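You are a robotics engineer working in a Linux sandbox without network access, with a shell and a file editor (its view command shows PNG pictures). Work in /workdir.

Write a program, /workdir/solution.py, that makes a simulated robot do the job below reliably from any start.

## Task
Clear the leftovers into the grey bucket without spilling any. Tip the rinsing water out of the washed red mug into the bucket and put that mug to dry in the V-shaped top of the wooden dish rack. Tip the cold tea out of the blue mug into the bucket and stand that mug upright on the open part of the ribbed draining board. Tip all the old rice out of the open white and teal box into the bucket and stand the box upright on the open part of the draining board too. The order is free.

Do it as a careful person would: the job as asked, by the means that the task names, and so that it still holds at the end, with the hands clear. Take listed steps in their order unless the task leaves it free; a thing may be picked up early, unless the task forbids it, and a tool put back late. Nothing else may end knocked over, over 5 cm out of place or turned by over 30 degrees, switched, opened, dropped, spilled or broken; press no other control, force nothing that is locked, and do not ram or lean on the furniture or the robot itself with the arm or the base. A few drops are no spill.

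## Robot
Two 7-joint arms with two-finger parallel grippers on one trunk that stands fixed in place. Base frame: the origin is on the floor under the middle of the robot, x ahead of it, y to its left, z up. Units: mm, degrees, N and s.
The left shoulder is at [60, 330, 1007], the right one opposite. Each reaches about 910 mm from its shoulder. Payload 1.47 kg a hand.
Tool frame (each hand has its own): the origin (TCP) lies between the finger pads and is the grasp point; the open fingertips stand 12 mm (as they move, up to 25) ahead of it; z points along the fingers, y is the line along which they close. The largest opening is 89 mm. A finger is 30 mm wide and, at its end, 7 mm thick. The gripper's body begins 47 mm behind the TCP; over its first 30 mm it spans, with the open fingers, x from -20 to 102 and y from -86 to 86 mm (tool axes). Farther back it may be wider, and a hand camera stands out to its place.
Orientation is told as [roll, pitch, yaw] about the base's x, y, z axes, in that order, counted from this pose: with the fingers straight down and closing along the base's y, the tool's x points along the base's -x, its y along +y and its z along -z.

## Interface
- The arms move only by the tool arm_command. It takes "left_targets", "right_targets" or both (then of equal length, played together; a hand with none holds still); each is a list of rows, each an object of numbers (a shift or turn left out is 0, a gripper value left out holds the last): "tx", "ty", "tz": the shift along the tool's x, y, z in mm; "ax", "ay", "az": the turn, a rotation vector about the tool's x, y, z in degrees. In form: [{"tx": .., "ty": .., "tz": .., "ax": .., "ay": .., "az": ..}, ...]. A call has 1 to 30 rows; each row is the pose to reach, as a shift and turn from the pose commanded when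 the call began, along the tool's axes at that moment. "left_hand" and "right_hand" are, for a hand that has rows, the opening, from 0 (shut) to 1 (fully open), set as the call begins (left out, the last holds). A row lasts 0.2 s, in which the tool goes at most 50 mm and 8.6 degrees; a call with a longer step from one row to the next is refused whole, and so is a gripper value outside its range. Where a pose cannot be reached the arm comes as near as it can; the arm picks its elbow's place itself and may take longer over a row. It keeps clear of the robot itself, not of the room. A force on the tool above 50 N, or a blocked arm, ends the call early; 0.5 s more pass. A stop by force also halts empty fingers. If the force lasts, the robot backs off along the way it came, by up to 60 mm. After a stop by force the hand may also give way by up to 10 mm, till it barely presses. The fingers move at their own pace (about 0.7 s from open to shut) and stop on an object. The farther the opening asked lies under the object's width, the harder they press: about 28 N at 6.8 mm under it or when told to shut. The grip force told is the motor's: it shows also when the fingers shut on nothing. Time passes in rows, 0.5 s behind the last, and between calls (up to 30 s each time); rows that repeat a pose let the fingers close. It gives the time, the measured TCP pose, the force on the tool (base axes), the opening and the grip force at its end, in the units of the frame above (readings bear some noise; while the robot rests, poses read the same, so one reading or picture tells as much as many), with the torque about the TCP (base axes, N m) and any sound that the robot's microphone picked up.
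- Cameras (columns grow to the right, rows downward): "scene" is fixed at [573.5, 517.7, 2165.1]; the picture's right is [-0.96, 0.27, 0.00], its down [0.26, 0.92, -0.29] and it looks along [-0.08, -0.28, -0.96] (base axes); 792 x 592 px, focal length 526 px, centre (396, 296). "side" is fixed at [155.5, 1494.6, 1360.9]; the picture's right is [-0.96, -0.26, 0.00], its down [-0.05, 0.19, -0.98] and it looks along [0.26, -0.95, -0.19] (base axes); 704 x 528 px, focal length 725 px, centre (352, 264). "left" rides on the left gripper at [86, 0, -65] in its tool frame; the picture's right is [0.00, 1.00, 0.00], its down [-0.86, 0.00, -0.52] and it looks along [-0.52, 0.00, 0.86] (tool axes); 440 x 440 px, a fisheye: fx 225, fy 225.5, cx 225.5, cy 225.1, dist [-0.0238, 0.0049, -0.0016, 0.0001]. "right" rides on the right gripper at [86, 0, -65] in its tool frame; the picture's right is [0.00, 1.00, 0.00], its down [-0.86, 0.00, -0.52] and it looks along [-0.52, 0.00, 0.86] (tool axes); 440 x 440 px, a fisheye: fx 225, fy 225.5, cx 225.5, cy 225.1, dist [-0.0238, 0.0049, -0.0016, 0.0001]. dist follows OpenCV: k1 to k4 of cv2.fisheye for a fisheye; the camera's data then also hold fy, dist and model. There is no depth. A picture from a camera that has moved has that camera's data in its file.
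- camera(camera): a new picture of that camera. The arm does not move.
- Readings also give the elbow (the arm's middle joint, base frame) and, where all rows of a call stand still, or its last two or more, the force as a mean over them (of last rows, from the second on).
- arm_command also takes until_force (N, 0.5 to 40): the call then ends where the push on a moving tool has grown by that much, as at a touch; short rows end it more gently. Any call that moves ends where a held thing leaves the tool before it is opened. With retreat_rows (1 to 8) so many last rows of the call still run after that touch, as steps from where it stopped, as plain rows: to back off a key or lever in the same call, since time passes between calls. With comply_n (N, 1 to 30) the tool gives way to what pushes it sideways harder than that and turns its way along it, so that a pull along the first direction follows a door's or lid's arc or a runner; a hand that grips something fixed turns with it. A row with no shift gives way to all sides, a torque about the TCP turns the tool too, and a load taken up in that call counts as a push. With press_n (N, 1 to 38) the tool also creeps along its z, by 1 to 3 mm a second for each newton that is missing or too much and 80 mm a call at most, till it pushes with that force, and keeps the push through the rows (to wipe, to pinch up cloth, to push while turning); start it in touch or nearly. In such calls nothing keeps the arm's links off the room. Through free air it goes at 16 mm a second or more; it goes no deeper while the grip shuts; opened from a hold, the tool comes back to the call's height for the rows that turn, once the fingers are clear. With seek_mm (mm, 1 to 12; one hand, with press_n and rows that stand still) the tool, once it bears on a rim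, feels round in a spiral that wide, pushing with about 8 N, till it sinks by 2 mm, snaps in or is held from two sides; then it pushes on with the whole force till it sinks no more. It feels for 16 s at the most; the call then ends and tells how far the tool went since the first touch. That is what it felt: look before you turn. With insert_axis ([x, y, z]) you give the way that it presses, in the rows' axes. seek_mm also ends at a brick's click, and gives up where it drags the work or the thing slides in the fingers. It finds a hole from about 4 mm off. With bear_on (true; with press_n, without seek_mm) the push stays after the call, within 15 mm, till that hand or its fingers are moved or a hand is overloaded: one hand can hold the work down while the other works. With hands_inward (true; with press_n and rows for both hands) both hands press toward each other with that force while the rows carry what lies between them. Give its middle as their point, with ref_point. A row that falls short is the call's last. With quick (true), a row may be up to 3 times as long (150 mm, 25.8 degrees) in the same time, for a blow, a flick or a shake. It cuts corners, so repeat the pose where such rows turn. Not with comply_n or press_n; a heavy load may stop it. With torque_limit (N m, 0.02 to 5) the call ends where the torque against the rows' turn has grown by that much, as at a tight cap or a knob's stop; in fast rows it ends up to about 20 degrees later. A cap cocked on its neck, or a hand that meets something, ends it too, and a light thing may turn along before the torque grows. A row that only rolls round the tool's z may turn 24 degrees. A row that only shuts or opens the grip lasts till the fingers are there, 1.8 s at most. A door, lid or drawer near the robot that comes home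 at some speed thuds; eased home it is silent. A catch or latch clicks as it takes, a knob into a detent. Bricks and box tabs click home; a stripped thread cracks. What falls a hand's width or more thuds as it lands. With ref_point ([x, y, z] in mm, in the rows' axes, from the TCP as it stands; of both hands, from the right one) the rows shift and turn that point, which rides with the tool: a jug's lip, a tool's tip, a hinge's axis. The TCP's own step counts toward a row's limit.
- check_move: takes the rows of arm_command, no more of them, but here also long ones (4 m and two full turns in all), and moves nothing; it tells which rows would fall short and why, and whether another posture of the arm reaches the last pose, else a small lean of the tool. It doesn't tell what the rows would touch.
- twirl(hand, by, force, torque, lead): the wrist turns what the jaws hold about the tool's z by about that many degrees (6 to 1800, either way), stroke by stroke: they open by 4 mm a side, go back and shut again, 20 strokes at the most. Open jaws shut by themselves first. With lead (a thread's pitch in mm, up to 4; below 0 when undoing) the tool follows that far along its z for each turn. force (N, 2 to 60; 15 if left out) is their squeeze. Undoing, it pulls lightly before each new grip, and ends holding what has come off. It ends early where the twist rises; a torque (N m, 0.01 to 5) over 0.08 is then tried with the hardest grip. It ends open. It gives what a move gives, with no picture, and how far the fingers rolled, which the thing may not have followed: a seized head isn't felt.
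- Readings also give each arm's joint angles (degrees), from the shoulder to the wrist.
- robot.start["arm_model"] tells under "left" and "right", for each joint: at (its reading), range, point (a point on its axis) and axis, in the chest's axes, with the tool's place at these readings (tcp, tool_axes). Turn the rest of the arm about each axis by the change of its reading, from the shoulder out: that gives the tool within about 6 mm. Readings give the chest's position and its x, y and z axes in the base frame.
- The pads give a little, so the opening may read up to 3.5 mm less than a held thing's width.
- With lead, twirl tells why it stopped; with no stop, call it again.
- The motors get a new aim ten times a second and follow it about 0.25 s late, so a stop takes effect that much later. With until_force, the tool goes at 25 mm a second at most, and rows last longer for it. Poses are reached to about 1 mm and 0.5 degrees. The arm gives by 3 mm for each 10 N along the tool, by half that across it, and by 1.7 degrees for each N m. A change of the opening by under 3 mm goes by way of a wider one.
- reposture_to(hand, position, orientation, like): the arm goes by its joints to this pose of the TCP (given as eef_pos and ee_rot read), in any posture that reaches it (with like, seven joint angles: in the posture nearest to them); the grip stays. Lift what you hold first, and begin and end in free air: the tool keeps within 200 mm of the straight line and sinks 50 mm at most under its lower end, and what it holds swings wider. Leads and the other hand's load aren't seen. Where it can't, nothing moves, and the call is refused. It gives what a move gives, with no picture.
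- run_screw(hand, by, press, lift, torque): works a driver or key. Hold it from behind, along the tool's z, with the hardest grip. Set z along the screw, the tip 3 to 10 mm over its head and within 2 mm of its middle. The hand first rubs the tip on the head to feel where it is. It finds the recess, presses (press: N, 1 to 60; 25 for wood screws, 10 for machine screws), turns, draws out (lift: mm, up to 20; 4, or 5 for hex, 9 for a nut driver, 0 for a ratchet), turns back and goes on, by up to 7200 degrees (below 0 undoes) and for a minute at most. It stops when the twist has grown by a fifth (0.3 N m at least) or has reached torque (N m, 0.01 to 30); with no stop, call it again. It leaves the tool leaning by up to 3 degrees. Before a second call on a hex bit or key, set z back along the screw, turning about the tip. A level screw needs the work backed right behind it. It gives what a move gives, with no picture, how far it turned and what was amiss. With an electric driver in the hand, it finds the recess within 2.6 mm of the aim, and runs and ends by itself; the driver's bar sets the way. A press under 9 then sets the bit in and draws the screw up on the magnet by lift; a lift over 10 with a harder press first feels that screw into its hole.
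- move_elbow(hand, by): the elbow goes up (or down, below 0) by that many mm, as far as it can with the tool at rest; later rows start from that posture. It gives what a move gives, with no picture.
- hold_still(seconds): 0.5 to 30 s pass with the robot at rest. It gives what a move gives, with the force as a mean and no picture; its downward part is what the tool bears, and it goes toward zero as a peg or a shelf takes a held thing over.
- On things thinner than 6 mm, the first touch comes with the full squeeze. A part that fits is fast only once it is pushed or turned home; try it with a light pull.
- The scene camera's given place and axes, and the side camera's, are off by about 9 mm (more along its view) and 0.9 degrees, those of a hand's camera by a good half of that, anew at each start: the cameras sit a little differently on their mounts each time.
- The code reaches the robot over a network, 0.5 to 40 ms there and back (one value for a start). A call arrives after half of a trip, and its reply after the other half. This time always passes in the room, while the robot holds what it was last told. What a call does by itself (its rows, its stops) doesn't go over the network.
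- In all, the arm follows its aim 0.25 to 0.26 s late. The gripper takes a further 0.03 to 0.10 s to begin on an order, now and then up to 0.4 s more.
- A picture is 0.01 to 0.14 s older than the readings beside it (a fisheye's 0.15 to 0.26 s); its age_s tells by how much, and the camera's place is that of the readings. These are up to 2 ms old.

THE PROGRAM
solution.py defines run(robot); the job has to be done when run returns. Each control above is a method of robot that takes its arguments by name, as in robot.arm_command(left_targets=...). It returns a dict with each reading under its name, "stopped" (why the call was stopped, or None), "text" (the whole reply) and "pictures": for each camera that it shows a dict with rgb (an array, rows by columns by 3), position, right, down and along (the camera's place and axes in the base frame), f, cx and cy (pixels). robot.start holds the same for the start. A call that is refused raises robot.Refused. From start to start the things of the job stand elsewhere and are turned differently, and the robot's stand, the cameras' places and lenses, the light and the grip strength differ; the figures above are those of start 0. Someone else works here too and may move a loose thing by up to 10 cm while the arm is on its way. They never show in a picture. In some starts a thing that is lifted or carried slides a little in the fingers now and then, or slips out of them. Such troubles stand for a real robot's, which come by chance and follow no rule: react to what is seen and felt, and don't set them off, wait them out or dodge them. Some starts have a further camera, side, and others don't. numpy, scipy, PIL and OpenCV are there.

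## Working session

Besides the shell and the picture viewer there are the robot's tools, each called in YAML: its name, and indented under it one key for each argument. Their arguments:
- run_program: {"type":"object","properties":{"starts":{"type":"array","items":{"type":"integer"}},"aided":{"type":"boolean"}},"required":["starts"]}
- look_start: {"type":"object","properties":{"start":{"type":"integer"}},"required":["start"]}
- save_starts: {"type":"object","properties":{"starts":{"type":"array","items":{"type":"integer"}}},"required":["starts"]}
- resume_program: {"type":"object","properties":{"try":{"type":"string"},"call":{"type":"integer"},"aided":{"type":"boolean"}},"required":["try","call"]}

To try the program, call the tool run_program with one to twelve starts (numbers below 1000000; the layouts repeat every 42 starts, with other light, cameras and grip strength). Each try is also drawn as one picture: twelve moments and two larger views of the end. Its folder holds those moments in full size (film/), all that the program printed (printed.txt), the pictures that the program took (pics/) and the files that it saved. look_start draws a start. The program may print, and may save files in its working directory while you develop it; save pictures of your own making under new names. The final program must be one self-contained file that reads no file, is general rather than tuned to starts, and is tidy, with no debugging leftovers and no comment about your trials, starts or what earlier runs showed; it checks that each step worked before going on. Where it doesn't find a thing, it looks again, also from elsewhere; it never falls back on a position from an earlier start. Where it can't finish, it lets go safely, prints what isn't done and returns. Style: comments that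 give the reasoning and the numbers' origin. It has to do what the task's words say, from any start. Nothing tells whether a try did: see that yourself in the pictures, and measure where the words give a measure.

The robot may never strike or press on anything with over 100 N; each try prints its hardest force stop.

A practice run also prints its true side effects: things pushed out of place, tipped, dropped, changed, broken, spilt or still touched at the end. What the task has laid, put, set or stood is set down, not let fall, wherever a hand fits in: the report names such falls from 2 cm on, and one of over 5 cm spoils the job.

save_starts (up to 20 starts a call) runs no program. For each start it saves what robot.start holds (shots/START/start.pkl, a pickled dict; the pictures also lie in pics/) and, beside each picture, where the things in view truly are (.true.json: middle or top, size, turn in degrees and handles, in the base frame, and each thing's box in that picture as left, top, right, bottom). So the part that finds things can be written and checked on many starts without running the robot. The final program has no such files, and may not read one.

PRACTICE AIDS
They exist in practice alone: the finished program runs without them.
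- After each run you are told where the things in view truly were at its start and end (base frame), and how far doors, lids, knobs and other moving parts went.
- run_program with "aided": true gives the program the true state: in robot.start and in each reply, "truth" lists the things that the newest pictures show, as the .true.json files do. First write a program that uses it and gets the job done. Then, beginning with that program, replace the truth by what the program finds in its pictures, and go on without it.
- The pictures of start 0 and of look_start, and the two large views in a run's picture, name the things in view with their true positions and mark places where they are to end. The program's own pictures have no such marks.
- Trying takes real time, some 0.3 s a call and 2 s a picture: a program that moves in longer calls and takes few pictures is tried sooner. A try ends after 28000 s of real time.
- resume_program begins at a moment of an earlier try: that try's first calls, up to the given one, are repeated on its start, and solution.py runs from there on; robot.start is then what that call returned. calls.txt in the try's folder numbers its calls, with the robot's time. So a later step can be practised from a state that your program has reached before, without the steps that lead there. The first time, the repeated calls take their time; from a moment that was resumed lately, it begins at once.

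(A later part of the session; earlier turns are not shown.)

```bash
cd /workdir && cat src/c_plan.py
```

```text
# --------------------------------------------------------------------------------------
# Planning: many candidate motions are played through at once, and the roomiest is taken
# --------------------------------------------------------------------------------------

STANDOFF = 95.0       # the hand looks from this far back along the fingers before it takes
LEAST_GAP = 4.0       # mm that every ball keeps from the room; 40 and more count as ample
CARRY_Z = BUCKET_RIM_Z + 40     # the foot of a carried thing clears the bucket and the mugs
MOST_DROOP = 1.0      # see Arm.droop
MOVING = ("take", "hoist", "shift", "stand")
BEAM = 400            # candidates kept from one step of a plan to the next


class Candidates:
    """Motions being planned. Each has its waypoints, the first and the latest posture, its
    worst margin so far (0 to 1), a cost, and a hold: lean and roll of the hand, how far the
    TCP is short of the thing's axis, its height over the thing's foot, and the thing's
    heading counted from the hand's."""

    def __init__(self, q, pose, hold):
        self.first, self.q, self.path, self.hold = q, q, pose[:, None], hold
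        self.margin, self.cost = np.ones(len(q)), np.zeros(len(q))
        self.label = np.arange(len(q))

    def __len__(self):
        return len(self.q)

    def __getitem__(self, index):
        part = copy.copy(self)
        part.__dict__ = {key: value[index].copy() for key, value in self.__dict__.items()}
        return part

    @property
    def pose(self):
        return self.path[:, -1].copy()

    @property
    def merit(self):
        return self.margin - self.cost

    def best(self, count=1, each=None):
        """The best ones. With each, they stay varied: at most so many have one label, and
        the holds take turns."""
        def rank(kinds):
            return np.tril(kinds[:, None] == kinds).sum(1)
        order = np.argsort(-self.merit, kind="stable")
        if each and len(order):
            order = order[rank(self.label[order]) <= each]
            holds = np.unique(self.hold[order], axis=0, return_inverse=True)[1].ravel()
            order = order[np.argsort(rank(holds), kind="stable")]
        return self[order[:count]]

    def branch(self, options):
        """Every candidate with every option; the options come back column by column."""
        return (self[np.repeat(np.arange(len(self)), len(options))],
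                np.tile(options, (len(self), 1)).T)


@dataclass
class Plan:
    """The chosen motion: the posture it begins in, the hold, and each stage's waypoints."""
    posture: np.ndarray
    hold: np.ndarray
    merit: float
    stages: dict


def holding_pose(foot, heading, hold):
    """Pose of the hand when the held thing stands upright on foot."""
    point = foot - level(heading) * hold[:, 2:3] + Z * hold[:, 3:4]
    return np.column_stack([point, heading, hold[:, :2]])


def in_hand(points, hold):
    """A held thing's points in the tool frame."""
    pose = holding_pose(np.zeros(3), np.zeros(len(hold)), hold)
    return (points @ turn(Z, hold[:, 4]).transpose(0, 2, 1) - pose[:, None, :3]) @ tool_axes(pose)


def backed_off(pose, distance):
    pose = pose.copy()
    pose[..., :3] -= distance * tool_axes(pose)[..., 2]
    return pose


def raised(pose, distance):
    pose = pose.copy()
    pose[..., 2] += distance
    return pose


def carried_along(path, old, new):
    """Waypoints that were planned for something at one place, for it at another."""
    return np.column_stack([new.outward(old.inward(path[:, :3])), path[:, 3] + wrap(new.yaw - old.yaw), path[:, 4:]])


def leg_turn(start, end):
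    """An upper bound of the angle through which the tool turns on a leg."""
    heading, lean, roll = np.moveaxis(end[..., 3:] - start[..., 3:], -1, 0)
    return np.hypot(np.abs(heading) + np.abs(roll), lean)


def ball_gaps(a, radii_a, b, radii_b):
    square = (a * a).sum(-1)[..., None] + (b * b).sum(-1)[..., None, :] - 2 * a @ np.swapaxes(b, -1, -2)
    return (np.sqrt(np.abs(square)) - radii_a[:, None] - radii_b).min((1, 2))


def pouring_holds(thing):
    """Holds that leave the mouth free, and their costs. The gripper's body begins 47 mm
    behind the TCP, which limits how deep a thing can be taken at each lean. A mug's handle
    has to pass between the fingers; for the rack it points at the hand, so that it ends on
    top, and the fingers stay short of the axis, so that the mug meets the V before they do."""
    if not thing.is_mug:
        holds = np.array([(lean, 0, 30, height, twist) for lean, height in ((62, 133), (70, 122), (78, 108))
                          for twist in (0, 180)], float)
        return holds, (holds[:, 3] - 108) / 100
    twists = np.arange(140, 221, 10)
    if not thing.to_rack:
        twists = np.r_[twists[::2], np.arange(-45, 46, 15)]
    holds = mesh([46], [0], [7 if thing.to_rack else 4], [MUG_HEIGHT - 19], twists)
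    return holds, (wrap(2 * holds[:, 4]) / 170) ** 2


def moving_holds(thing):
    """Holds from above, which need little room but would be in the way of a stream. A mug
    with no room for a finger on one side is pinched by its wall on another."""
    if thing.is_mug:
        twists = np.r_[np.arange(-40, 41, 20), np.arange(140, 221, 20)]
        holds = np.vstack([mesh([0, 20, 36], [0], [0], [MUG_HEIGHT - 22], twists),
                           mesh([0], [-90, 90], [MUG_RADIUS - 2], [MUG_HEIGHT - 20], np.arange(-120, 121, 30))])
    else:
        holds = np.vstack([mesh([0, 10], [0], [-24, 0, 24], [BOX_HEIGHT - 34], [0, 180]),
                           mesh([20, 40], [0], [36], [BOX_HEIGHT - 32], [0, 180])])
    return holds, np.where(pinches(holds), 0.5, (wrap(2 * holds[:, 4]) / 200) ** 2)


def pinches(hold):
    return np.abs(hold[..., 1]) == 90


class Planner:
    """Plans for one arm, while the other one stands still. Plans made before a grasp need
    some margin, so that they can still be adapted once the thing is in the hand."""

    def __init__(self, arm, room, other_balls, least_margin, rng):
        self.arm, self.room, self.other, self.least_margin, self.rng = arm, room, other_balls, least_margin, rng

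    def gaps(self, q, load=None, skip=(), low=False):
        """Least distance of arm, hand and load (points in the tool frame) from the room and
        the robot. With low, the load and the fingers may touch what they are set on, and the
        load may go straight up or down however near its neighbours stand."""
        centres, radii, tcp, tool = self.arm.balls(q)
        free = len(radii) - FINGER_BALLS if low else None
        if load is not None:
            centres = np.concatenate([centres, load @ tool.transpose(0, 2, 1) + tcp[:, None]], 1)
            radii = np.r_[radii, np.full(load.shape[1], -14.0 if low else 3.0)]

        def part(begin, end=None):
            return centres[:, begin:end], radii[begin:end]
        (moving, size), (high, high_size) = part(SHOULDER), part(SHOULDER, free)
        found = [(self.room.distance(moving, skip) - size).min(1),
                 (self.room.counter_distance(high) - high_size).min(1),
                 # The robot keeps clear of itself by leaving the path, so it gets a wider berth.
                 ball_gaps(*part(WRIST), *part(0, UPPER_ARM + 1)) - 15,
                 ball_gaps(*part(len(LINK_BALLS) + 1), *part(UPPER_ARM, WRIST)) - 15,
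                 ball_gaps(moving, size, *self.other) - 35]
        if "rack" in skip:
            # Inside the V there is never much room; a few mm have to count as enough.
            found.append(3 * (self.room.rack_distance(high) - high_size).min(1) + LEAST_GAP)
        return np.min(found, 0)

    def rate(self, ways, pose, rounds, load=None, skip=(), low=False):
        """Moves every candidate to its pose and tells which of them are still sound."""
        q, miss, freedom = self.arm.solve(ways.q, pose, rounds)
        limit = np.minimum(q - self.arm.low, self.arm.high - q).min(1)
        gap = self.gaps(q, load, skip, low)
        # Near a joint's stop or a singular posture the arm swings its elbow unforeseeably.
        margin = np.min([(gap - LEAST_GAP) / 36, (limit - 3) / 21, (freedom - 0.06) / 0.13], 0)
        ways.q, ways.margin = q, np.minimum(ways.margin, margin)
        return (margin > self.least_margin) & (miss < 3)

    def advance(self, ways, to, thing=None, skip=(), low=False):
        """Adds a straight leg to the candidates and drops those that cannot go it."""
        if not len(ways):
            return ways
        ways = ways[:]
        load = None if thing is None else in_hand(thing.points, ways.hold)
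        skip = (*skip, thing.name) if thing else skip
        start = ways.pose
        ways.path = np.concatenate([ways.path, to[:, None]], 1)
        steps = np.ceil(np.maximum(np.linalg.norm(to[:, :3] - start[:, :3], axis=1) / 35,
                                   leg_turn(start, to) / 14)).clip(1)
        alive = np.ones(len(ways), bool)
        for step in range(1, int(steps.max()) + 1):
            on = np.flatnonzero(alive & (steps >= step))
            if not len(on):
                break
            part = ways[on]
            pose = start[on] + (to[on] - start[on]) * (step / steps[on, None])
            alive[on] = self.rate(part, pose, 2, None if load is None else load[on], skip, low)
            ways.cost[on] += np.abs(part.q - ways.q[on]).max(1) / 2500
            ways.q[on], ways.margin[on] = part.q, part.margin
        return ways[alive]

    def bearing(self, points):
        reach = points - self.arm.shoulder
        return np.degrees(np.arctan2(reach[..., 1], reach[..., 0]))

    def hand_gaps(self, pose, skip=()):
        """A quick test of the hand alone, before any posture is sought."""
        centres = HAND_BALLS[:, :3] @ tool_axes(pose).transpose(0, 2, 1) + pose[:, None, :3]
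        return (self.room.distance(centres, skip) - HAND_BALLS[:, 3]).min(1)

    def postures(self, pose, hold, skip=()):
        """Candidates that begin at these poses, with the elbow up and to either side."""
        seeds = mesh([-60, -30, 0, 30, 60], [-120, 0, 120])
        index = np.repeat(np.flatnonzero(self.hand_gaps(pose, skip) > LEAST_GAP), len(seeds))
        swivel, wrist = np.tile(seeds, (len(index) // len(seeds), 1)).T
        ways = Candidates(np.zeros((len(index), 7)), pose[index], hold[index])
        if not len(ways):
            return ways
        pose, ones, sense = ways.pose, np.ones(len(index)), self.arm.axes[0, 2]
        bearing = self.bearing(backed_off(pose, 250)[:, :3])
        q = np.column_stack([sense * (bearing + swivel), 5 * ones, -sense * swivel, 95 * ones,
                             0 * ones, 75 - pose[:, 4], wrist])
        ways.q, miss, _ = self.arm.solve(q, pose, 14)
        ways.label = index
        ways = ways[miss < 3]
        # Seeds that have led to one posture count once.
        ways = ways[np.unique(np.column_stack([ways.label, np.round(ways.q[:, [0, 4, 6]] / 20)]),
                              axis=0, return_index=True)[1]]
        if len(ways):
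            ways = ways[self.rate(ways, ways.pose, 1, skip=skip)]
            ways.cost += 0.6 * (self.arm.droop(ways.q) > MOST_DROOP)
        ways.first = ways.q
        return ways

    def route(self, start, goal):
        """Postures that lead the empty hand from start to goal, or None. Two via postures are
        improved by trial, trading the way's length against coming within 50 mm of anything."""
        best = np.linspace(start, goal, 4)
        share = np.linspace(0, 1, 11)[1:, None]
        at_ends = self.gaps(best[[0, 3]])
        for spread in (0, 30, 25, 18, 10, 6):
            ways = np.tile(best, (100 if spread else 1, 1, 1))
            ways[1:, 1:3] += spread * self.rng.normal(size=(len(ways) - 1, 2, 7))
            ways[1:, 1:3] = np.clip(ways[1:, 1:3], self.arm.low + 10, self.arm.high - 10)
            ways[1:, 1:3, 3] = np.clip(ways[1:, 1:3, 3], 45, 160)
            legs = np.diff(ways, axis=1)
            passed = (ways[:, :3, None] + share * legs[:, :, None]).reshape(-1, 7)
            gap, droop = self.gaps(passed).reshape(-1, 3, 10), self.arm.droop(passed).reshape(-1, 3, 10)
            length = np.linalg.norm(legs * (1, 1, 1, 1, 0.6, 0.6, 0.4), axis=2)
            cost = (length * (1 + (np.maximum(50 - gap, 0) ** 2 / 80 + 3 * (droop > MOST_DROOP)).mean(2))).sum(1)
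            cost += 100 * np.maximum(12 - gap.min((1, 2)), 0)
            best, least = ways[cost.argmin()], gap[cost.argmin()].min()
            if spread == 0 and least > min(35, at_ends.min() - 2) and droop.max() < MOST_DROOP:
                return best[3:]
        return best[1:] if least > min(12, at_ends.min()) - 2 else None

    # The stages of a job. Each takes candidates as the stage before has left them.

    def take(self, thing, ways):
        """From the standoff along the fingers to the thing."""
        return self.advance(ways, backed_off(ways.pose, -STANDOFF), skip=(thing.name,)).best(2 * BEAM, each=4)

    def lift(self, thing, ways):
        pose = ways.pose
        pose[:, 2] = CARRY_Z + ways.hold[:, 3]
        return self.advance(ways, pose, thing, low=True).best(BEAM, each=3)

    def to_bucket(self, thing, ways):
        bucket = self.room.bucket.point
        ways, (veer,) = ways.branch(mesh([-50, -25, 0, 25, 50]))
        heading = ways.pose[:, 3] + wrap(self.bearing(bucket) + veer - ways.pose[:, 3])
        foot = bucket + Z * (CARRY_Z - COUNTER_Z) - level(heading) * 15
        return self.advance(ways, holding_pose(foot, heading, ways.hold), thing).best(BEAM, each=4)

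    def tip(self, thing, ways):
        """A roll of the hand while it comes nearly level. The hand stays above the mouth and
        the lip is on its far side, so nothing runs over it. That takes a hand that leans,
        and the pads have to be on the wall, not on the rim or the flaps."""
        ways = ways[(ways.hold[:, 0] > 36) & (ways.hold[:, 3] < thing.highest_hold)]
        ways, (side, lean) = ways.branch(mesh([-1, 1], [72, 84]))
        grip = ways.hold[:, 0]
        lean = np.maximum(lean, thing.tilt + 1 - grip)
        roll = side * np.degrees(np.arccos(np.clip(
            (cosd(thing.tilt) - cosd(grip) * cosd(lean)) / (sind(grip) * sind(lean)), -1, 1)))
        return self.swing(thing, ways, lean, roll).best(BEAM // 2, each=3)

    def right(self, thing, ways):
        """Back upright."""
        return self.swing(thing, ways, ways.hold[:, 0], ways.hold[:, 1])

    def swing(self, thing, ways, lean, roll):
        """Turns the hand in four legs. The mouth stays over the bucket's middle, a little to
        the side that the stream leaves, and nothing comes within 35 mm of the rim's height."""
        ways.aim = np.column_stack([lean, roll])
        for legs_left in (4, 3, 2, 1):
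            if not len(ways):
                break
            pose = ways.pose
            pose[:, 4:] += (ways.aim - pose[:, 4:]) / legs_left
            axes = tool_axes(pose).transpose(0, 2, 1)
            foot, mouth = np.moveaxis(in_hand(np.array([0 * Z, thing.height * Z]), ways.hold) @ axes, 1, 0)
            lowest = np.minimum((in_hand(thing.points, ways.hold) @ axes)[..., 2].min(1),
                                ((HAND_BALLS[:, :3] @ axes)[..., 2] - HAND_BALLS[:, 3]).min(1))
            pose[:, :3] = self.room.bucket.point - mouth - 30 * (mouth - foot) / thing.height
            pose[:, 2] = BUCKET_RIM_Z + 35 - lowest
            ways = self.advance(ways, pose, thing)
        return ways

    def free_spots(self, thing, middle, half, step):
        """Feet and headings with the thing inside a rectangle of the sink's frame and clear of
        all else, and costs for coming near the border or a neighbour."""
        spots = mesh(*(np.arange(-(h // step), h // step + 1) * step + m for m, h in zip(middle, half)),
                     [0], np.arange(-180, 180, 15))
        body = spots[:, None, :3] + thing.points @ turn(Z, spots[:, 3]).transpose(0, 2, 1)
        inside = (half - np.abs(body[:, thing.points[:, 2] == 0, :2] - middle)).min((1, 2))
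        spots, body, inside = spots[inside > 4], body[inside > 4], inside[inside > 4]
        gap = self.room.distance(self.room.sink.outward(body), (thing.name,)).min(1)
        costs = np.maximum(22 - inside, 0) / 70 + np.maximum(45 - gap, 0) / 70
        spots, costs = spots[gap > 12], costs[gap > 12]
        return self.room.sink.outward(spots[:, :3]), spots[:, 3] + self.room.sink.yaw, costs

    def across(self, thing, ways):
        """Level to above ways.down, if need be after drawing back from the tap."""
        ways, (back,) = ways.branch(mesh([0, 70]))
        ways.cost += back / 700
        pose = ways.pose
        pose[:, :3] -= back[:, None] * level(self.room.sink.yaw)
        ways = self.advance(ways, pose, thing)
        return self.advance(ways, np.column_stack([ways.down[:, :2], ways.pose[:, 2], ways.down[:, 3:]]), thing)

    def to_spots(self, thing, ways, feet, yaws, costs):
        """Level to over one of the spots. Hands that point away from the shoulder reach best,
        so a spread of those is tried."""
        ways, (spot,) = ways.best(30, each=1).branch(mesh(np.arange(len(feet))))
        spot = spot.astype(int)
        heading = ways.pose[:, 3] + wrap(yaws[spot] - ways.hold[:, 4] - ways.pose[:, 3])
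        ways.cost += costs[spot]
        ways.down = holding_pose(feet[spot], heading, ways.hold)
        rank = (np.abs(wrap(heading - self.bearing(feet[spot]))) / 200 - ways.merit
                + 0.3 * self.rng.random(len(spot)))
        ways = ways[np.argsort(rank)[:8 * BEAM]]
        if len(ways):
            ways = ways[np.minimum(self.hand_gaps(ways.down, (thing.name,)), self.hand_gaps(
                backed_off(ways.down, STANDOFF), (thing.name,))) > 2 * LEAST_GAP][:BEAM]
        return self.across(thing, ways)

    def to_board(self, thing, ways):
        """The first of two things goes to the far corner, to leave room for the second."""
        feet, yaws, costs = self.free_spots(thing, BOARD_MIDDLE, BOARD_HALF, 16)
        if any(not (other.done or other.to_rack or other is thing) for other in self.room.things):
            costs += 0.5 - (self.room.sink.inward(feet)[:, :2] - BOARD_MIDDLE) @ (0.9, -0.4) / 130
        return self.to_spots(thing, ways, feet, yaws, costs)

    def to_rack(self, thing, ways):
        """The mug is laid along the V, handle up and mouth toward the robot."""
        rack = self.room.rack
        ways, (along, front) = ways.best(60, each=2).branch(mesh([-105, -75, -45, -15], [0, 90]))
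        lean, _, short, height, _ = ways.hold.T
        now = ways.pose
        seat = np.column_stack([along - (height - MUG_HEIGHT / 2), np.full(len(ways), SEAT[0]), SEAT[1] + short])
        ways.down = np.column_stack([rack.outward(seat), now[:, 3] + wrap(rack.yaw - now[:, 3]), 90 - lean,
                                     now[:, 5] + wrap(180 - now[:, 5])])
        ways.cost += np.maximum(-75 - along, 0) / 300
        # Up first, as the near wing is higher than the bucket, and perhaps round the tap's front.
        up = now.copy()
        up[:, :2] += (ways.down[:, :2] - now[:, :2]) * 0.3 - level(rack.yaw)[:2] * front[:, None]
        up[:, 2] = ways.down[:, 2] + 135
        up[:, 4] = (now[:, 4] + ways.down[:, 4]) / 2
        ways = self.advance(ways, up, thing)
        return self.advance(ways, raised(ways.down, 135), thing)

    def stand(self, thing, ways, skip=()):
        """Down, and back along the fingers."""
        ways = self.advance(ways, ways.down, thing, skip, low=True)
        return self.advance(ways, backed_off(ways.pose, STANDOFF), None, (*skip, thing.name), low=True)

    def lay(self, thing, ways):
        return self.stand(thing, ways, ("rack",))

    def hoist(self, thing, ways):
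        """Just off the worktop, or over the neighbours."""
        ways, (rise,) = ways.branch(mesh([40, CARRY_Z - COUNTER_Z]))
        ways.cost += rise / 1000
        return self.advance(ways, raised(ways.pose, rise), thing, low=True)

    def shift(self, thing, ways):
        """To one of the thing's better places, turning either way."""
        ways, (x, y, yaw, cost) = ways.best(40, each=2).branch(thing.better_places)
        ways.cost += cost
        heading = ways.pose[:, 3] + wrap(yaw - ways.hold[:, 4] - ways.pose[:, 3])
        ways.down = holding_pose(np.column_stack([x, y, np.full_like(x, COUNTER_Z)]), heading, ways.hold)
        ways, (extra,) = ways.branch(mesh([-360, 0, 360]))
        ways.down[:, 3] += extra
        ways = ways[np.abs(ways.down[:, 3] - ways.pose[:, 3]) < 230]
        return self.across(thing, ways)

    def play(self, thing, ways, stages):
        """The candidates that get through the stages, and where each stage ends in their paths."""
        ends = [0]
        for stage in stages:
            if len(ways):
                ways = getattr(self, stage)(thing, ways)
            ends.append(ways.path.shape[1] - 1)
        return ways, ends

    def choose(self, thing, ways, stages):
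        ways, ends = self.play(thing, ways, stages)
        if not len(ways):
            return None
        best = ways.best()
        return Plan(best.first[0], best.hold[0], best.merit[0],
                    {stage: best.path[0, a:b + 1] for stage, a, b in zip(stages, ends, ends[1:])})

    def standoffs(self, thing, feet, yaws, holds, costs):
        grasp = holding_pose(feet, wrap(yaws - holds[:, 4]), holds)
        ways = self.postures(backed_off(grasp, STANDOFF), holds, (thing.name,))
        ways.cost += costs[ways.label]
        return ways

    def from_place(self, thing, holds, costs, stages, near):
        """A plan for the thing where it stands, if possible from a posture like near."""
        ways = self.standoffs(thing, thing.place.point, thing.place.yaw, holds, costs)
        ways.cost += np.minimum(np.abs(ways.q - near).max(1), 60) / 400
        return self.choose(thing, ways, stages)

    def direct(self, thing, near):
        """All that is left to do with the thing, in one hold."""
        return self.from_place(thing, *pouring_holds(thing), thing.stages, near)

    def regrasp(self, thing, near):
        """Sets the thing down turned and shifted, so that it can then be done in one hold."""
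        feet, yaws, costs = self.free_spots(thing, *thing.home, 40)
        holds, _ = pouring_holds(thing)
        holds = holds[wrap(2 * holds[:, 4]) == 0]
        spot, hold = mesh(np.arange(len(feet)), np.arange(len(holds))).astype(int).T
        veer = np.abs(wrap(yaws[spot] - holds[hold, 4] - self.bearing(feet[spot])))
        costs = costs[spot] + np.linalg.norm(feet[spot] - thing.place.point, axis=1) / 1000
        keep = np.argsort(costs + veer / 100 + 0.4 * self.rng.random(len(spot)))[:250]
        spot = spot[keep]
        ways = self.standoffs(thing, feet[spot], yaws[spot], holds[hold[keep]], costs[keep])
        ways = self.play(thing, ways, thing.stages)[0].best(20, each=1)
        spot = spot[ways.label]
        thing.better_places = np.column_stack([feet[spot, :2], yaws[spot], 1 - ways.merit])
        return self.from_place(thing, *moving_holds(thing), MOVING, near) if len(ways) else None

    def open_places(self, thing):
        """Places with much room round them, toward the front, where the walls and the tap are far."""
        feet, yaws, costs = self.free_spots(thing, *thing.home, 30)
        costs += np.linalg.norm(self.room.sink.inward(feet)[:, :2] - thing.home[0] + (30, 0), axis=1) / 200
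        keep = np.argsort(costs + 0.3 * self.rng.random(len(costs)))[:50]
        return np.column_stack([feet[keep, :2], yaws[keep], costs[keep]])

    def clear(self, thing, near):
        """Only gets the thing out of a corner, so that more can be done with it afterward."""
        places = self.open_places(thing)
        thing.better_places = places[np.linalg.norm(places[:, :2] - thing.place.point[:2], axis=1) > 40]
        return self.from_place(thing, *moving_holds(thing), MOVING, near)

    def viewpoint(self, target, near, avoid):
        """A posture in which the camera has the target a little above the picture's middle,
        and is not where it has looked from before (avoid); None if there is none. A slanting
        view shows the walls as well as the mouth, and a folded arm cannot move on freely."""
        heading, lean, distance = mesh(self.bearing(target) + np.arange(-60, 61, 20), [25, 45, 65], [260, 340]).T
        pose = np.column_stack([np.zeros((len(lean), 3)), heading, lean, 0 * lean])
        axes = tool_axes(pose)
        eye = target - distance[:, None] * (axes @ (-sind(15), 0, cosd(15)))
        pose[:, :3] = eye - axes @ CAMERA_PLACE
        ways = self.postures(pose, np.zeros((len(pose), 5)))
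        ways.cost += (np.abs(ways.q - near).max(1) / 300 + np.maximum(ways.q[:, 3] - 130, 0) / 30
                      + np.maximum(45 - lean[ways.label], 0) / 60)
        for place in avoid:
            ways.cost += np.maximum(1.5 - np.linalg.norm(eye[ways.label] - place, axis=1) / 120, 0)
        return ways.best().q[0] if len(ways) else None
```

```bash
cd /workdir && cat src/d_see.py
```

```text
# --------------------------------------------------------------------------------------
# Seeing: shapes of known size are moved about until they match the hand cameras' pictures
# --------------------------------------------------------------------------------------

COLOURS = ("red", "blue", "teal", "wood", "pale", "dark")


def soft(value, middle, width):
    """Goes from 0 to 1 as the value passes the middle."""
    return 0.5 + 0.5 * np.tanh((value - middle) / width)


def colour_maps(rgb):
    """How much each pixel is of each of the COLOURS. Ratios of the channels do not change
    with the light, and the cast is taken from the palest pixels, which are the white sink
    and the white gripper."""
    light = np.log(cv2.GaussianBlur(rgb.astype(np.float32), (0, 0), 0.7) + 8)
    warm, cool, value = light[..., 0] - light[..., 1], light[..., 2] - light[..., 1], light.mean(-1)
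    white = np.percentile(value, 93)
    pale = (value > white - 0.5) & (np.hypot(warm, cool) < 0.2)
    if pale.any():
        warm, cool = warm - np.median(warm[pale]), cool - np.median(cool[pale])
    grey = 1 - soft(np.hypot(warm, cool), 0.2, 0.06)
    return np.dstack([
        soft(warm + 0.9 * cool, 0.15, 0.08) * soft(warm, 0.25, 0.08),
        soft(cool, 0.1, 0.05) * soft(-warm, 0.14, 0.06),
        soft(-warm - 2.5 * np.abs(cool), 0.15, 0.1),
        soft(-cool, 0.17, 0.06) * soft(warm, 0.08, 0.04),
        grey * soft(value, white - 0.9, 0.15),
        1 - soft(value, white - 0.85, 0.15)]).astype(np.float32)


def edge_field(rgb, scale):
    """Each pixel's edge as a complex number of length up to 1 with twice the angle of its
    gradient, so that both polarities agree and mere texture averages out."""
    smooth = cv2.GaussianBlur(np.sqrt(rgb.astype(np.float32)), (0, 0), 0.8 * scale)
    gradient = scale * (np.gradient(smooth, axis=1) + 1j * np.gradient(smooth, axis=0))
    return (gradient ** 2).sum(-1) / ((np.abs(gradient) ** 2).sum(-1) + 0.35)


class View:
    """A fisheye picture and the camera's pose, ready for matching."""
    DIRECTIONS = 16

    def __init__(self, picture, eye, axes, of="room"):
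        """Left out are the black corners, and the gripper unless the view is of its "fingers".
        A view of its "load" leaves out only its body, and is so near that edges are broad."""
        self.picture, self.eye, self.axes = picture, eye, axes
        rgb = np.asarray(picture["rgb"])
        row, column = np.indices(rgb.shape[:2])
        row, column = row - picture["cy"], column - picture["cx"]
        usable = cv2.erode((rgb.max(-1) > 5).astype(np.uint8), np.ones((3, 3))) | (np.hypot(row, column) < 215)
        usable = usable & (np.hypot(row, column) < 240)
        if of != "fingers":
            usable = usable & (row < 120)
        if of == "room":
            usable = usable & ((row < 32 + 2 * np.maximum(np.abs(column) - 125, 0)) | (np.abs(column) < 68))
        self.usable = usable.astype(np.float32)
        self.field = edge_field(rgb, 2.0 if of == "load" else 1.0) * self.usable
        self.colours = dict(zip(COLOURS, cv2.split(colour_maps(rgb))))
        self.spread = {}

    def edges(self, radius):
        """For each direction, stacked one under the other: how strong an edge runs that way
        within so many pixels."""
        if radius not in self.spread:
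            disc = cv2.getStructuringElement(cv2.MORPH_ELLIPSE, (2 * radius + 1,) * 2)
            layers = [(-self.field * np.exp(-2j * np.pi * k / self.DIRECTIONS)).real.astype(np.float32)
                      for k in range(self.DIRECTIONS)]
            self.spread[radius] = np.vstack([cv2.blur(cv2.dilate(cv2.GaussianBlur(layer, (0, 0), 0.8), disc),
                                                      (radius | 1,) * 2) for layer in layers])
        return self.spread[radius]

    def project(self, points):
        """Pixels as complex numbers, by OpenCV's fisheye model."""
        x, y, z = np.moveaxis(((points - self.eye) @ self.axes).astype(np.float32), -1, 0)
        off = np.hypot(x, y) + 1e-6
        angle = np.minimum(np.arctan2(off, z), 1.6)
        k = np.asarray(self.picture["dist"], np.float32)
        square = angle * angle
        scale = angle * (1 + square * (k[0] + square * (k[1] + square * (k[2] + square * k[3])))) / off
        return (x * scale * self.picture["f"] + self.picture["cx"]
                + 1j * (y * scale * self.picture["fy"] + self.picture["cy"]))

    def without(self, points):
        """The same picture, blind to what lies in the outline of these points."""
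        pixels = self.project(points)
        hull = cv2.convexHull(np.column_stack([pixels.real, pixels.imag]).round().astype(np.int32))
        rest = copy.copy(self)
        rest.usable = cv2.erode(cv2.fillConvexPoly(self.usable.copy(), hull, 0), np.ones((3, 3)))
        return rest

    @staticmethod
    def sample(image, pixels):
        return cv2.remap(image, pixels.real.astype(np.float32), pixels.imag.astype(np.float32), cv2.INTER_LINEAR)

    def match(self, shape, axes, origins, slack):
        """For a batch of poses of the shape: the sum of its probes' agreements and how many of
        them are in view, both weighted. Edges may be off by slack mm."""
        distance = np.linalg.norm(self.eye - origins - axes @ shape[0].points.mean(0), axis=1)
        radius = min((0, 1, 2, 3, 5, 8), key=lambda r: abs(r - slack * self.picture["f"] / np.median(distance)))
        eyes = rotate(axes.transpose(0, 2, 1), self.eye - origins)
        total, seen = np.zeros(len(axes)), np.zeros(len(axes))
        for probes in shape:
            points = probes.points @ axes.transpose(0, 2, 1) + origins[:, None]
            pixels = self.project(points)
            weight = self.sample(self.usable, pixels) * probes.weight / len(probes.points)
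            sight = eyes[:, None] - probes.points
            sight /= np.linalg.norm(sight, axis=-1, keepdims=True)
            if probes.colour:
                agreement = probes.sign * self.sample(self.colours[probes.colour], pixels)
            else:
                along = self.project(points + probes.tangents @ axes.transpose(0, 2, 1)) - pixels
                layer = np.round(np.angle(along) / np.pi * self.DIRECTIONS) % self.DIRECTIONS
                agreement = self.sample(self.edges(radius), pixels + 1j * layer * len(self.usable))
                # An edge that points at the camera is short in the picture, and counts less.
                length = np.sqrt(1.001 - (sight * probes.tangents).sum(-1) ** 2)
                weight, sight = weight * length, sight / length[..., None]
            if probes.normals is not None:
                facing = (sight * probes.normals).sum(-1)
                weight = weight * np.clip(1.5 - 6 * np.abs(facing) if probes.outline else 4 * facing - 0.2, 0, 1)
            total += (weight * agreement).sum(1)
            seen += weight.sum(1) * (probes.sign > 0)
        return total, seen


@dataclass
class Probes:
    """Points of a shape that should lie on an edge along their tangents, or have a colour
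    (with sign -1 it counts against them). With normals they count only when seen from that side or, as
    the outline of a round wall, when the sight grazes them."""
    points: np.ndarray
    tangents: np.ndarray = None
    colour: str = None
    sign: float = 1.0
    normals: np.ndarray = None
    weight: float = 1.0
    outline: bool = False


def strokes(lines, spacing):
    """Evenly spaced points on straight lines, and their directions."""
    points, tangents = [], []
    for start, end in np.array(lines, float):
        length = np.linalg.norm(end - start)
        count = max(round(length / spacing), 1)
        points.append(start + (np.arange(count)[:, None] + 0.5) / count * (end - start))
        tangents.append(np.tile((end - start) / length, (count, 1)))
    return np.vstack(points), np.vstack(tangents)


def circle(radius, z, count, **options):
    return Probes(ring(radius, z, count), np.cross(Z, ring(1, 0, count)), **options)


def rate_poses(shape, views, axes, origins, slack):
    """Mean agreement over the views. A little weight on no agreement keeps a barely seen
    pose from winning."""
    total, seen = np.zeros((2, len(axes)))
    for begin in range(0, len(axes), 3000):
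        part = slice(begin, begin + 3000)
        for view in views:
            agreement, count = view.match(shape, axes[part], origins[part], slack)
            total[part] += agreement
            seen[part] += count
    return total / (seen + 0.2 * sum(probes.weight for probes in shape if probes.sign > 0))


def fit(shape, views, pose_of, grid, steps, count=8):
    """The parameters that match best, with their agreement, best first. The grid is searched
    with slack for its steps in mm, which come first, then its highest peaks are climbed in ever smaller steps."""
    steps = np.array(steps, float)
    scores = rate_poses(shape, views, *pose_of(grid), 0.5 * steps[:2].max())
    peaks = []
    for _ in range(count):
        peaks.append(grid[scores.argmax()])
        scores[(np.abs(grid - peaks[-1]) <= 1.5 * steps).all(1)] = -np.inf
    peaks, each = np.array(peaks), np.arange(count)
    around = mesh(*[[0, -1, 1] if step else [0] for step in steps]) * steps
    for scale, slack in ((0.5, 0.3), (0.25, 0.15), (0.12, 0), (0.05, 0)):
        for _ in range(8):
            trials = peaks[:, None] + scale * around
            scores = rate_poses(shape, views, *pose_of(np.vstack(trials)), slack * steps[:2].max())
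            scores = scores.reshape(count, -1)
            pick = scores.argmax(1)
            peaks, scores = trials[each, pick], scores[each, pick]
            if not pick.any():
                break
    order = np.argsort(-scores)
    return peaks[order], scores[order]


def upright(places):
    """Poses from rows of x, y and heading, standing on the worktop."""
    return turn(Z, places[:, 2]), np.column_stack([places[:, :2], np.full(len(places), COUNTER_Z)])


def camera_shift(pictures):
    """How far the camera sits from its nominal place, in its own axes, going by where it sees
    the open fingers. They are black and the same in all pictures, so they stand out in the
    brightest value of each pixel. The mount's error in angle is mostly taken up too."""
    picture = dict(pictures[0], rgb=np.max([one["rgb"] for one in pictures], 0))
    outline = np.array([((-12, 44.4, 11.4), (12, 44.4, 11.4)), ((-14.5, 44.4, 8), (-14.5, 44.4, -16)),
                        ((15, 47.5, 11.1), (15, 50.5, 11.1)), ((15, 51.65, 10), (15, 51.65, 0)),
                        ((15, 52.7, -5), (15, 52.7, -20))])
    fingers = [Probes(*strokes(np.vstack([outline, outline * (1, -1, 1)]), 1.5))]
    shifts, scores = fit(fingers, [View(picture, CAMERA_PLACE, CAMERA_AXES, of="fingers")],
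                         lambda shifts: (np.tile(np.eye(3), (len(shifts), 1, 1)), -shifts @ CAMERA_AXES.T),
                         mesh(np.arange(-12, 13, 1.5), np.arange(-12, 13, 1.5), np.arange(-21, 22, 3)), (1.5, 1.5, 3))
    NOTE("shift", shifts[0], scores[0])
    return shifts[0] if scores[0] > 0.4 else np.zeros(3)


def wall(radius, heights, count, inside=False):
    """Points on a round wall, and their normals."""
    points = np.vstack([ring(radius, z, count) for z in heights])
    return dict(points=points, normals=points * (1, 1, 0) / (-radius if inside else radius))


def mug_shape(colour):
    """Glazed in its colour outside, and white on the rim and inside."""
    return [Probes(**wall(MUG_RADIUS, (30, 60, 84), 12), colour=colour, weight=3),
            circle(MUG_RADIUS - 0.5, MUG_HEIGHT - 1, 28, weight=2), circle(MUG_RADIUS - 3, MUG_HEIGHT, 20),
            Probes(**wall(MUG_RADIUS, (25, 55, 80), 16), tangents=np.tile(Z, (48, 1)), outline=True, weight=5),
            Probes(**wall(MUG_RADIUS - 3, (84,), 12, inside=True), colour=colour, sign=-1),
            Probes(**wall(MUG_RADIUS - 3, (84,), 12, inside=True), colour="wood", sign=-1)]


def handle_shape(colour):
    bow = np.array([(42, 0, 77), (54, 0, 79), (66, 0, 73), (72, 0, 60), (69, 0, 45), (58, 0, 30), (42, 0, 20)])
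    points, tangents = strokes(np.stack([bow[:-1], bow[1:]], 1), 4)
    sides = np.vstack([points + 6.5 * Y, points - 6.5 * Y])
    return [Probes(points, colour=colour), Probes(sides, np.vstack([tangents, tangents]), weight=0.7)]


def rectangle(length, width, z):
    corners = np.array([(1, 1, 0), (-1, 1, 0), (-1, -1, 0), (1, -1, 0)]) * (length / 2, width / 2, 0) + z * Z
    return np.stack([corners, np.roll(corners, -1, 0)], 1)


def box_shape():
    """White, with a teal band at the foot of its wide faces. The flaps lean in, so the dark
    opening is smaller than the body."""
    def faces(along, across, heights):
        wide = mesh(along, [-1, 1], heights)
        narrow = mesh([-1, 1], across, heights)
        return dict(points=np.vstack([wide, narrow]) * (BOX_FACES[0] / 2, BOX_FACES[1] / 2, 1),
                    normals=np.vstack([wide * Y, narrow * X]))
    foot, along = strokes(rectangle(*BOX_FACES, 1), 14)
    rim, round_rim = strokes(rectangle(*BOX_MOUTH, BOX_HEIGHT + 1), 8)
    return [Probes(rim, round_rim, normals=Z, weight=2.5), Probes(rim, round_rim, normals=np.cross(round_rim, Z)),
            Probes(foot, along, normals=np.cross(along, Z)),
            Probes(**faces([-1, 1], [-1, 1], [25, 60, 95, 125]), tangents=np.tile(Z, (32, 1)), weight=3),
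            Probes(**faces([-0.8, 0, 0.8], [-0.5, 0.5], [90, 140]), colour="wood", sign=-1, weight=3),
            Probes(**faces([-0.8, 0.8], [], [10, 30, 50]), colour="teal", weight=1.5)]


def sink_shape():
    """The white sink's front and left edges, against the wooden worktop."""
    def border(inset):
        return strokes([((inset, -950, 4), (inset, -inset, 4)), ((inset, -inset, 4), (420, -inset, 4))], 18)
    left = strokes([((10, 0, 4), (330, 0, 4))], 12)
    return [Probes(*border(0)), Probes(*left, weight=0.5), Probes(border(16)[0], colour="wood", sign=-1),
            Probes(border(-16)[0], colour="wood"), Probes(left[0] + 16 * Y, colour="wood", weight=0.5),
            Probes(left[0] - 16 * Y, colour="wood", sign=-1, weight=0.5)]


def bucket_shape():
    rim = BUCKET_RIM_Z - COUNTER_Z
    return [circle(BUCKET_RADIUS, rim, 60), circle(BUCKET_RADIUS - 6, rim, 60),
            Probes(ring(BUCKET_RADIUS - 30, rim, 24), colour="dark", weight=0.3)]


def rack_shape():
    """The outer edges of the rails, the frames at both ends, and free space round them."""
    def rails(*places):
        return strokes([((-175, y, z), (195, y, z)) for y, z in places], 14)

    def frames(x):
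        return strokes([((x, -30, 168), (x, -125, 270))], 10)
    front = strokes([((-197, 110, 25), (-197, -120, 262)), ((-182, 25, 150), (-182, 130, 238))], 14)[0]
    return [Probes(*rails((190, 79), (141, 238)), weight=3), Probes(*rails((-130, 274))),
            Probes(*frames(-203), weight=0.5), Probes(*frames(-191), weight=0.5), Probes(*frames(207), weight=0.3),
            Probes(rails((180, 75), (132, 234), (-120, 262))[0], colour="wood"),
            Probes(front, colour="wood", weight=0.5),
            Probes(rails((204, 79), (-145, 290))[0], colour="wood", sign=-1),
            Probes(np.vstack([frames(-222)[0], frames(232)[0]]), colour="wood", sign=-1, weight=0.5)]


def search(shape, views, middle, half, step, yaws=(0,), yaw_step=0):
    """The best places for a shape on the worktop, within a square and among the headings,
    with their agreements."""
    reach = np.arange(-(half // step), half // step + 1) * step
    found, scores = fit(shape, views, upright, mesh(middle[0] + reach, middle[1] + reach, yaws), (step, step, yaw_step))
    return [Place(*one) for one in found], scores


def handle_heading(colour, views, place):
    """Where the mug's colour sticks out of its body's outline, and how much of the handle shows
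    there. A handle that the body hides says nothing, so the sum counts and not the mean."""
    body = place.outward(np.vstack([ring(MUG_RADIUS + 2, z, 24) for z in (0, MUG_HEIGHT)]))
    yaws = np.arange(-180, 180, 1.5)
    poses = upright(mesh([place.x], [place.y], yaws))
    glaze, sides = (sum(view.without(body).match([probes], *poses, 0)[0] for view in views) for probes in handle_shape(colour))
    pick = (glaze + sides).argmax()
    return yaws[pick], glaze[pick]


def find_mug(thing, views, middle, half):
    """Rim and outline tell a mug, and the glaze on its wall or its handle tells which one."""
    shape, found = mug_shape(thing.colour), []
    for place, score in zip(*search(shape, views, middle, half, 7)):
        place.yaw, handle = handle_heading(thing.colour, views, place)
        glaze = handle + sum(view.match(shape[:1], np.eye(3)[None], place.point[None], 0)[0][0] for view in views)
        found.append((score + 0.1 * min(glaze, 1), place, score, glaze, handle))
    _, place, score, glaze, handle = max(found, key=lambda one: one[0])
    NOTE("find", thing.name, place, score, glaze, handle)
    if handle < 0.08:
        # A hidden handle is where it was, unless the mug has been moved.
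        if thing.place is None or place.apart(thing.place) > 10:
            return None
        place.yaw = thing.place.yaw
    return place if score > 0.18 and glaze > 0.25 else None


def find_box(thing, views, middle, half):
    (place, *_), (score, *_) = search(box_shape(), views, middle, half, 10, np.arange(0, 180, 10), 10)
    NOTE("find", thing.name, place, score)
    if thing.place is not None:
        place.yaw = thing.place.yaw + wrap(2 * (place.yaw - thing.place.yaw)) / 2
    return place if score > 0.29 else None


def find_thing(thing, views, middle, half):
    """Where the thing stands upright, or None."""
    return (find_mug if thing.is_mug else find_box)(thing, views, middle, half)


def find_sink(views):
    """Its front left corner lies before the robot's left shoulder."""
    (place, *_), (score, *_) = search(sink_shape(), views, (300, 410), 160, 12, np.arange(-8, 9, 2), 2)
    NOTE("sink", place, score)
    return place if score > 0.45 else None


def find_bucket(views, middle, half):
    (place, *_), (score, *_) = search(bucket_shape(), views, middle, half, 7)
    NOTE("bucket", place, score)
    return place if score > 0.2 else None


def find_rack(views, middle, half):
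    (place, *_), (score, *_) = search(rack_shape(), views, middle, half, 10, np.arange(-30, 31, 3), 3)
    NOTE("rack", place, score)
    return place if score > 0.35 else None


def track(shape, view, place, offsets, steps):
    """The new place of something that has been moved, or None. Much of it is hidden when the
    hand is over it, so a new place has to fit clearly better than the old one."""
    def moved(rows):
        return turn(Z, place.yaw + rows[:, 2]), place.outward(rows * (1, 1, 0))
    best = fit(shape, [view], moved, offsets, steps)[0][0]
    old, new = rate_poses(shape, [view], *moved(np.array([0 * best, best])), 3)
    NOTE("track", best, old, new)
    if new > old + 0.06 and (np.hypot(*best[:2]) > 12 or abs(best[2]) > 4):
        return Place(*moved(best[None])[1][0, :2], place.yaw + best[2])
    return None


def track_bucket(view, bucket):
    reach = np.arange(-105, 106, 7)
    return track(bucket_shape(), view, bucket, mesh(reach, reach, [0]), (7, 7, 0))


def track_rack(view, rack):
    """From just over the V its ends are out of sight, and a shift along it does no harm."""
    return track(rack_shape(), view, rack, mesh([0], np.arange(-105, 106, 5), np.arange(-20, 21, 2)), (0, 5, 2))


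def lies_in_rack(thing, views, rack):
    """Whether the mug is seen lying along the V, down in its seat."""
    def lying(seats):
        axes = turn(Z, rack.yaw + seats[:, 3]) @ turn(Y, -90.0)
        return axes, rack.outward(seats[:, :3]) - axes[..., 2] * MUG_HEIGHT / 2
    grid = mesh(np.arange(-170, 171, 6), SEAT[0] + np.arange(-12, 13, 6), SEAT[1] + np.arange(-12, 13, 6), [0])
    seats, scores = fit(mug_shape(thing.colour), views, lying, grid, (6, 6, 6, 6))
    NOTE("lying", seats[0], scores[0])
    return scores[0] > 0.22 and np.hypot(*(seats[0, 1:3] - SEAT)) < 20


def inside_shape(thing):
    """What shows of a held thing, whose mouth faces the camera. The mouth alone would fit
    two tilts; the bottom, or what lies on it, tells them apart."""
    if thing.is_mug:
        return [circle(MUG_RADIUS - 0.5, MUG_HEIGHT - 1, 48, weight=2), circle(MUG_RADIUS - 5, 16, 24, weight=2),
                Probes(**wall(MUG_RADIUS, (30, 60), 12), colour=thing.colour, weight=3)]
    mouth = rectangle(*BOX_MOUTH_NEAR, BOX_HEIGHT + 1)
    return [Probes(*strokes(mouth, 4), weight=2), Probes(*strokes(mouth[1::2], 4)),
            Probes(*strokes(rectangle(BOX_FACES[0] - 3, BOX_FACES[1] - 3, 14), 8), weight=1.2)]


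def measure_hold(thing, view, tcp, axes, hold):
    """The hold as it is now, or None. Between flat pads a thing can only slide and swing in
    their plane; a sideways shift is fitted too, to take up the camera's error."""
    def holds(rows):
        return np.column_stack([rows[:, 2], 0 * rows[:, 2], rows[:, :2], np.full(len(rows), hold[4])])

    def held(rows):
        pose = holding_pose(np.zeros(3), np.zeros(len(rows)), holds(rows))
        turned = axes @ tool_axes(pose).transpose(0, 2, 1)
        return turned, tcp - rotate(turned, pose[:, :3]) + rows[:, 3:] * axes[:, 1]
    grid = mesh(np.arange(-24, 25, 3), np.arange(-21, 49, 3), np.arange(-48, 49, 4), [0]) + (*hold[[2, 3, 0]], 0)
    rows, scores = fit(inside_shape(thing), [view], held, grid, (3, 3, 4, 1.5))
    NOTE("hold", holds(rows)[0], scores[0])
    return holds(rows)[0] if scores[0] > 0.3 else None
```

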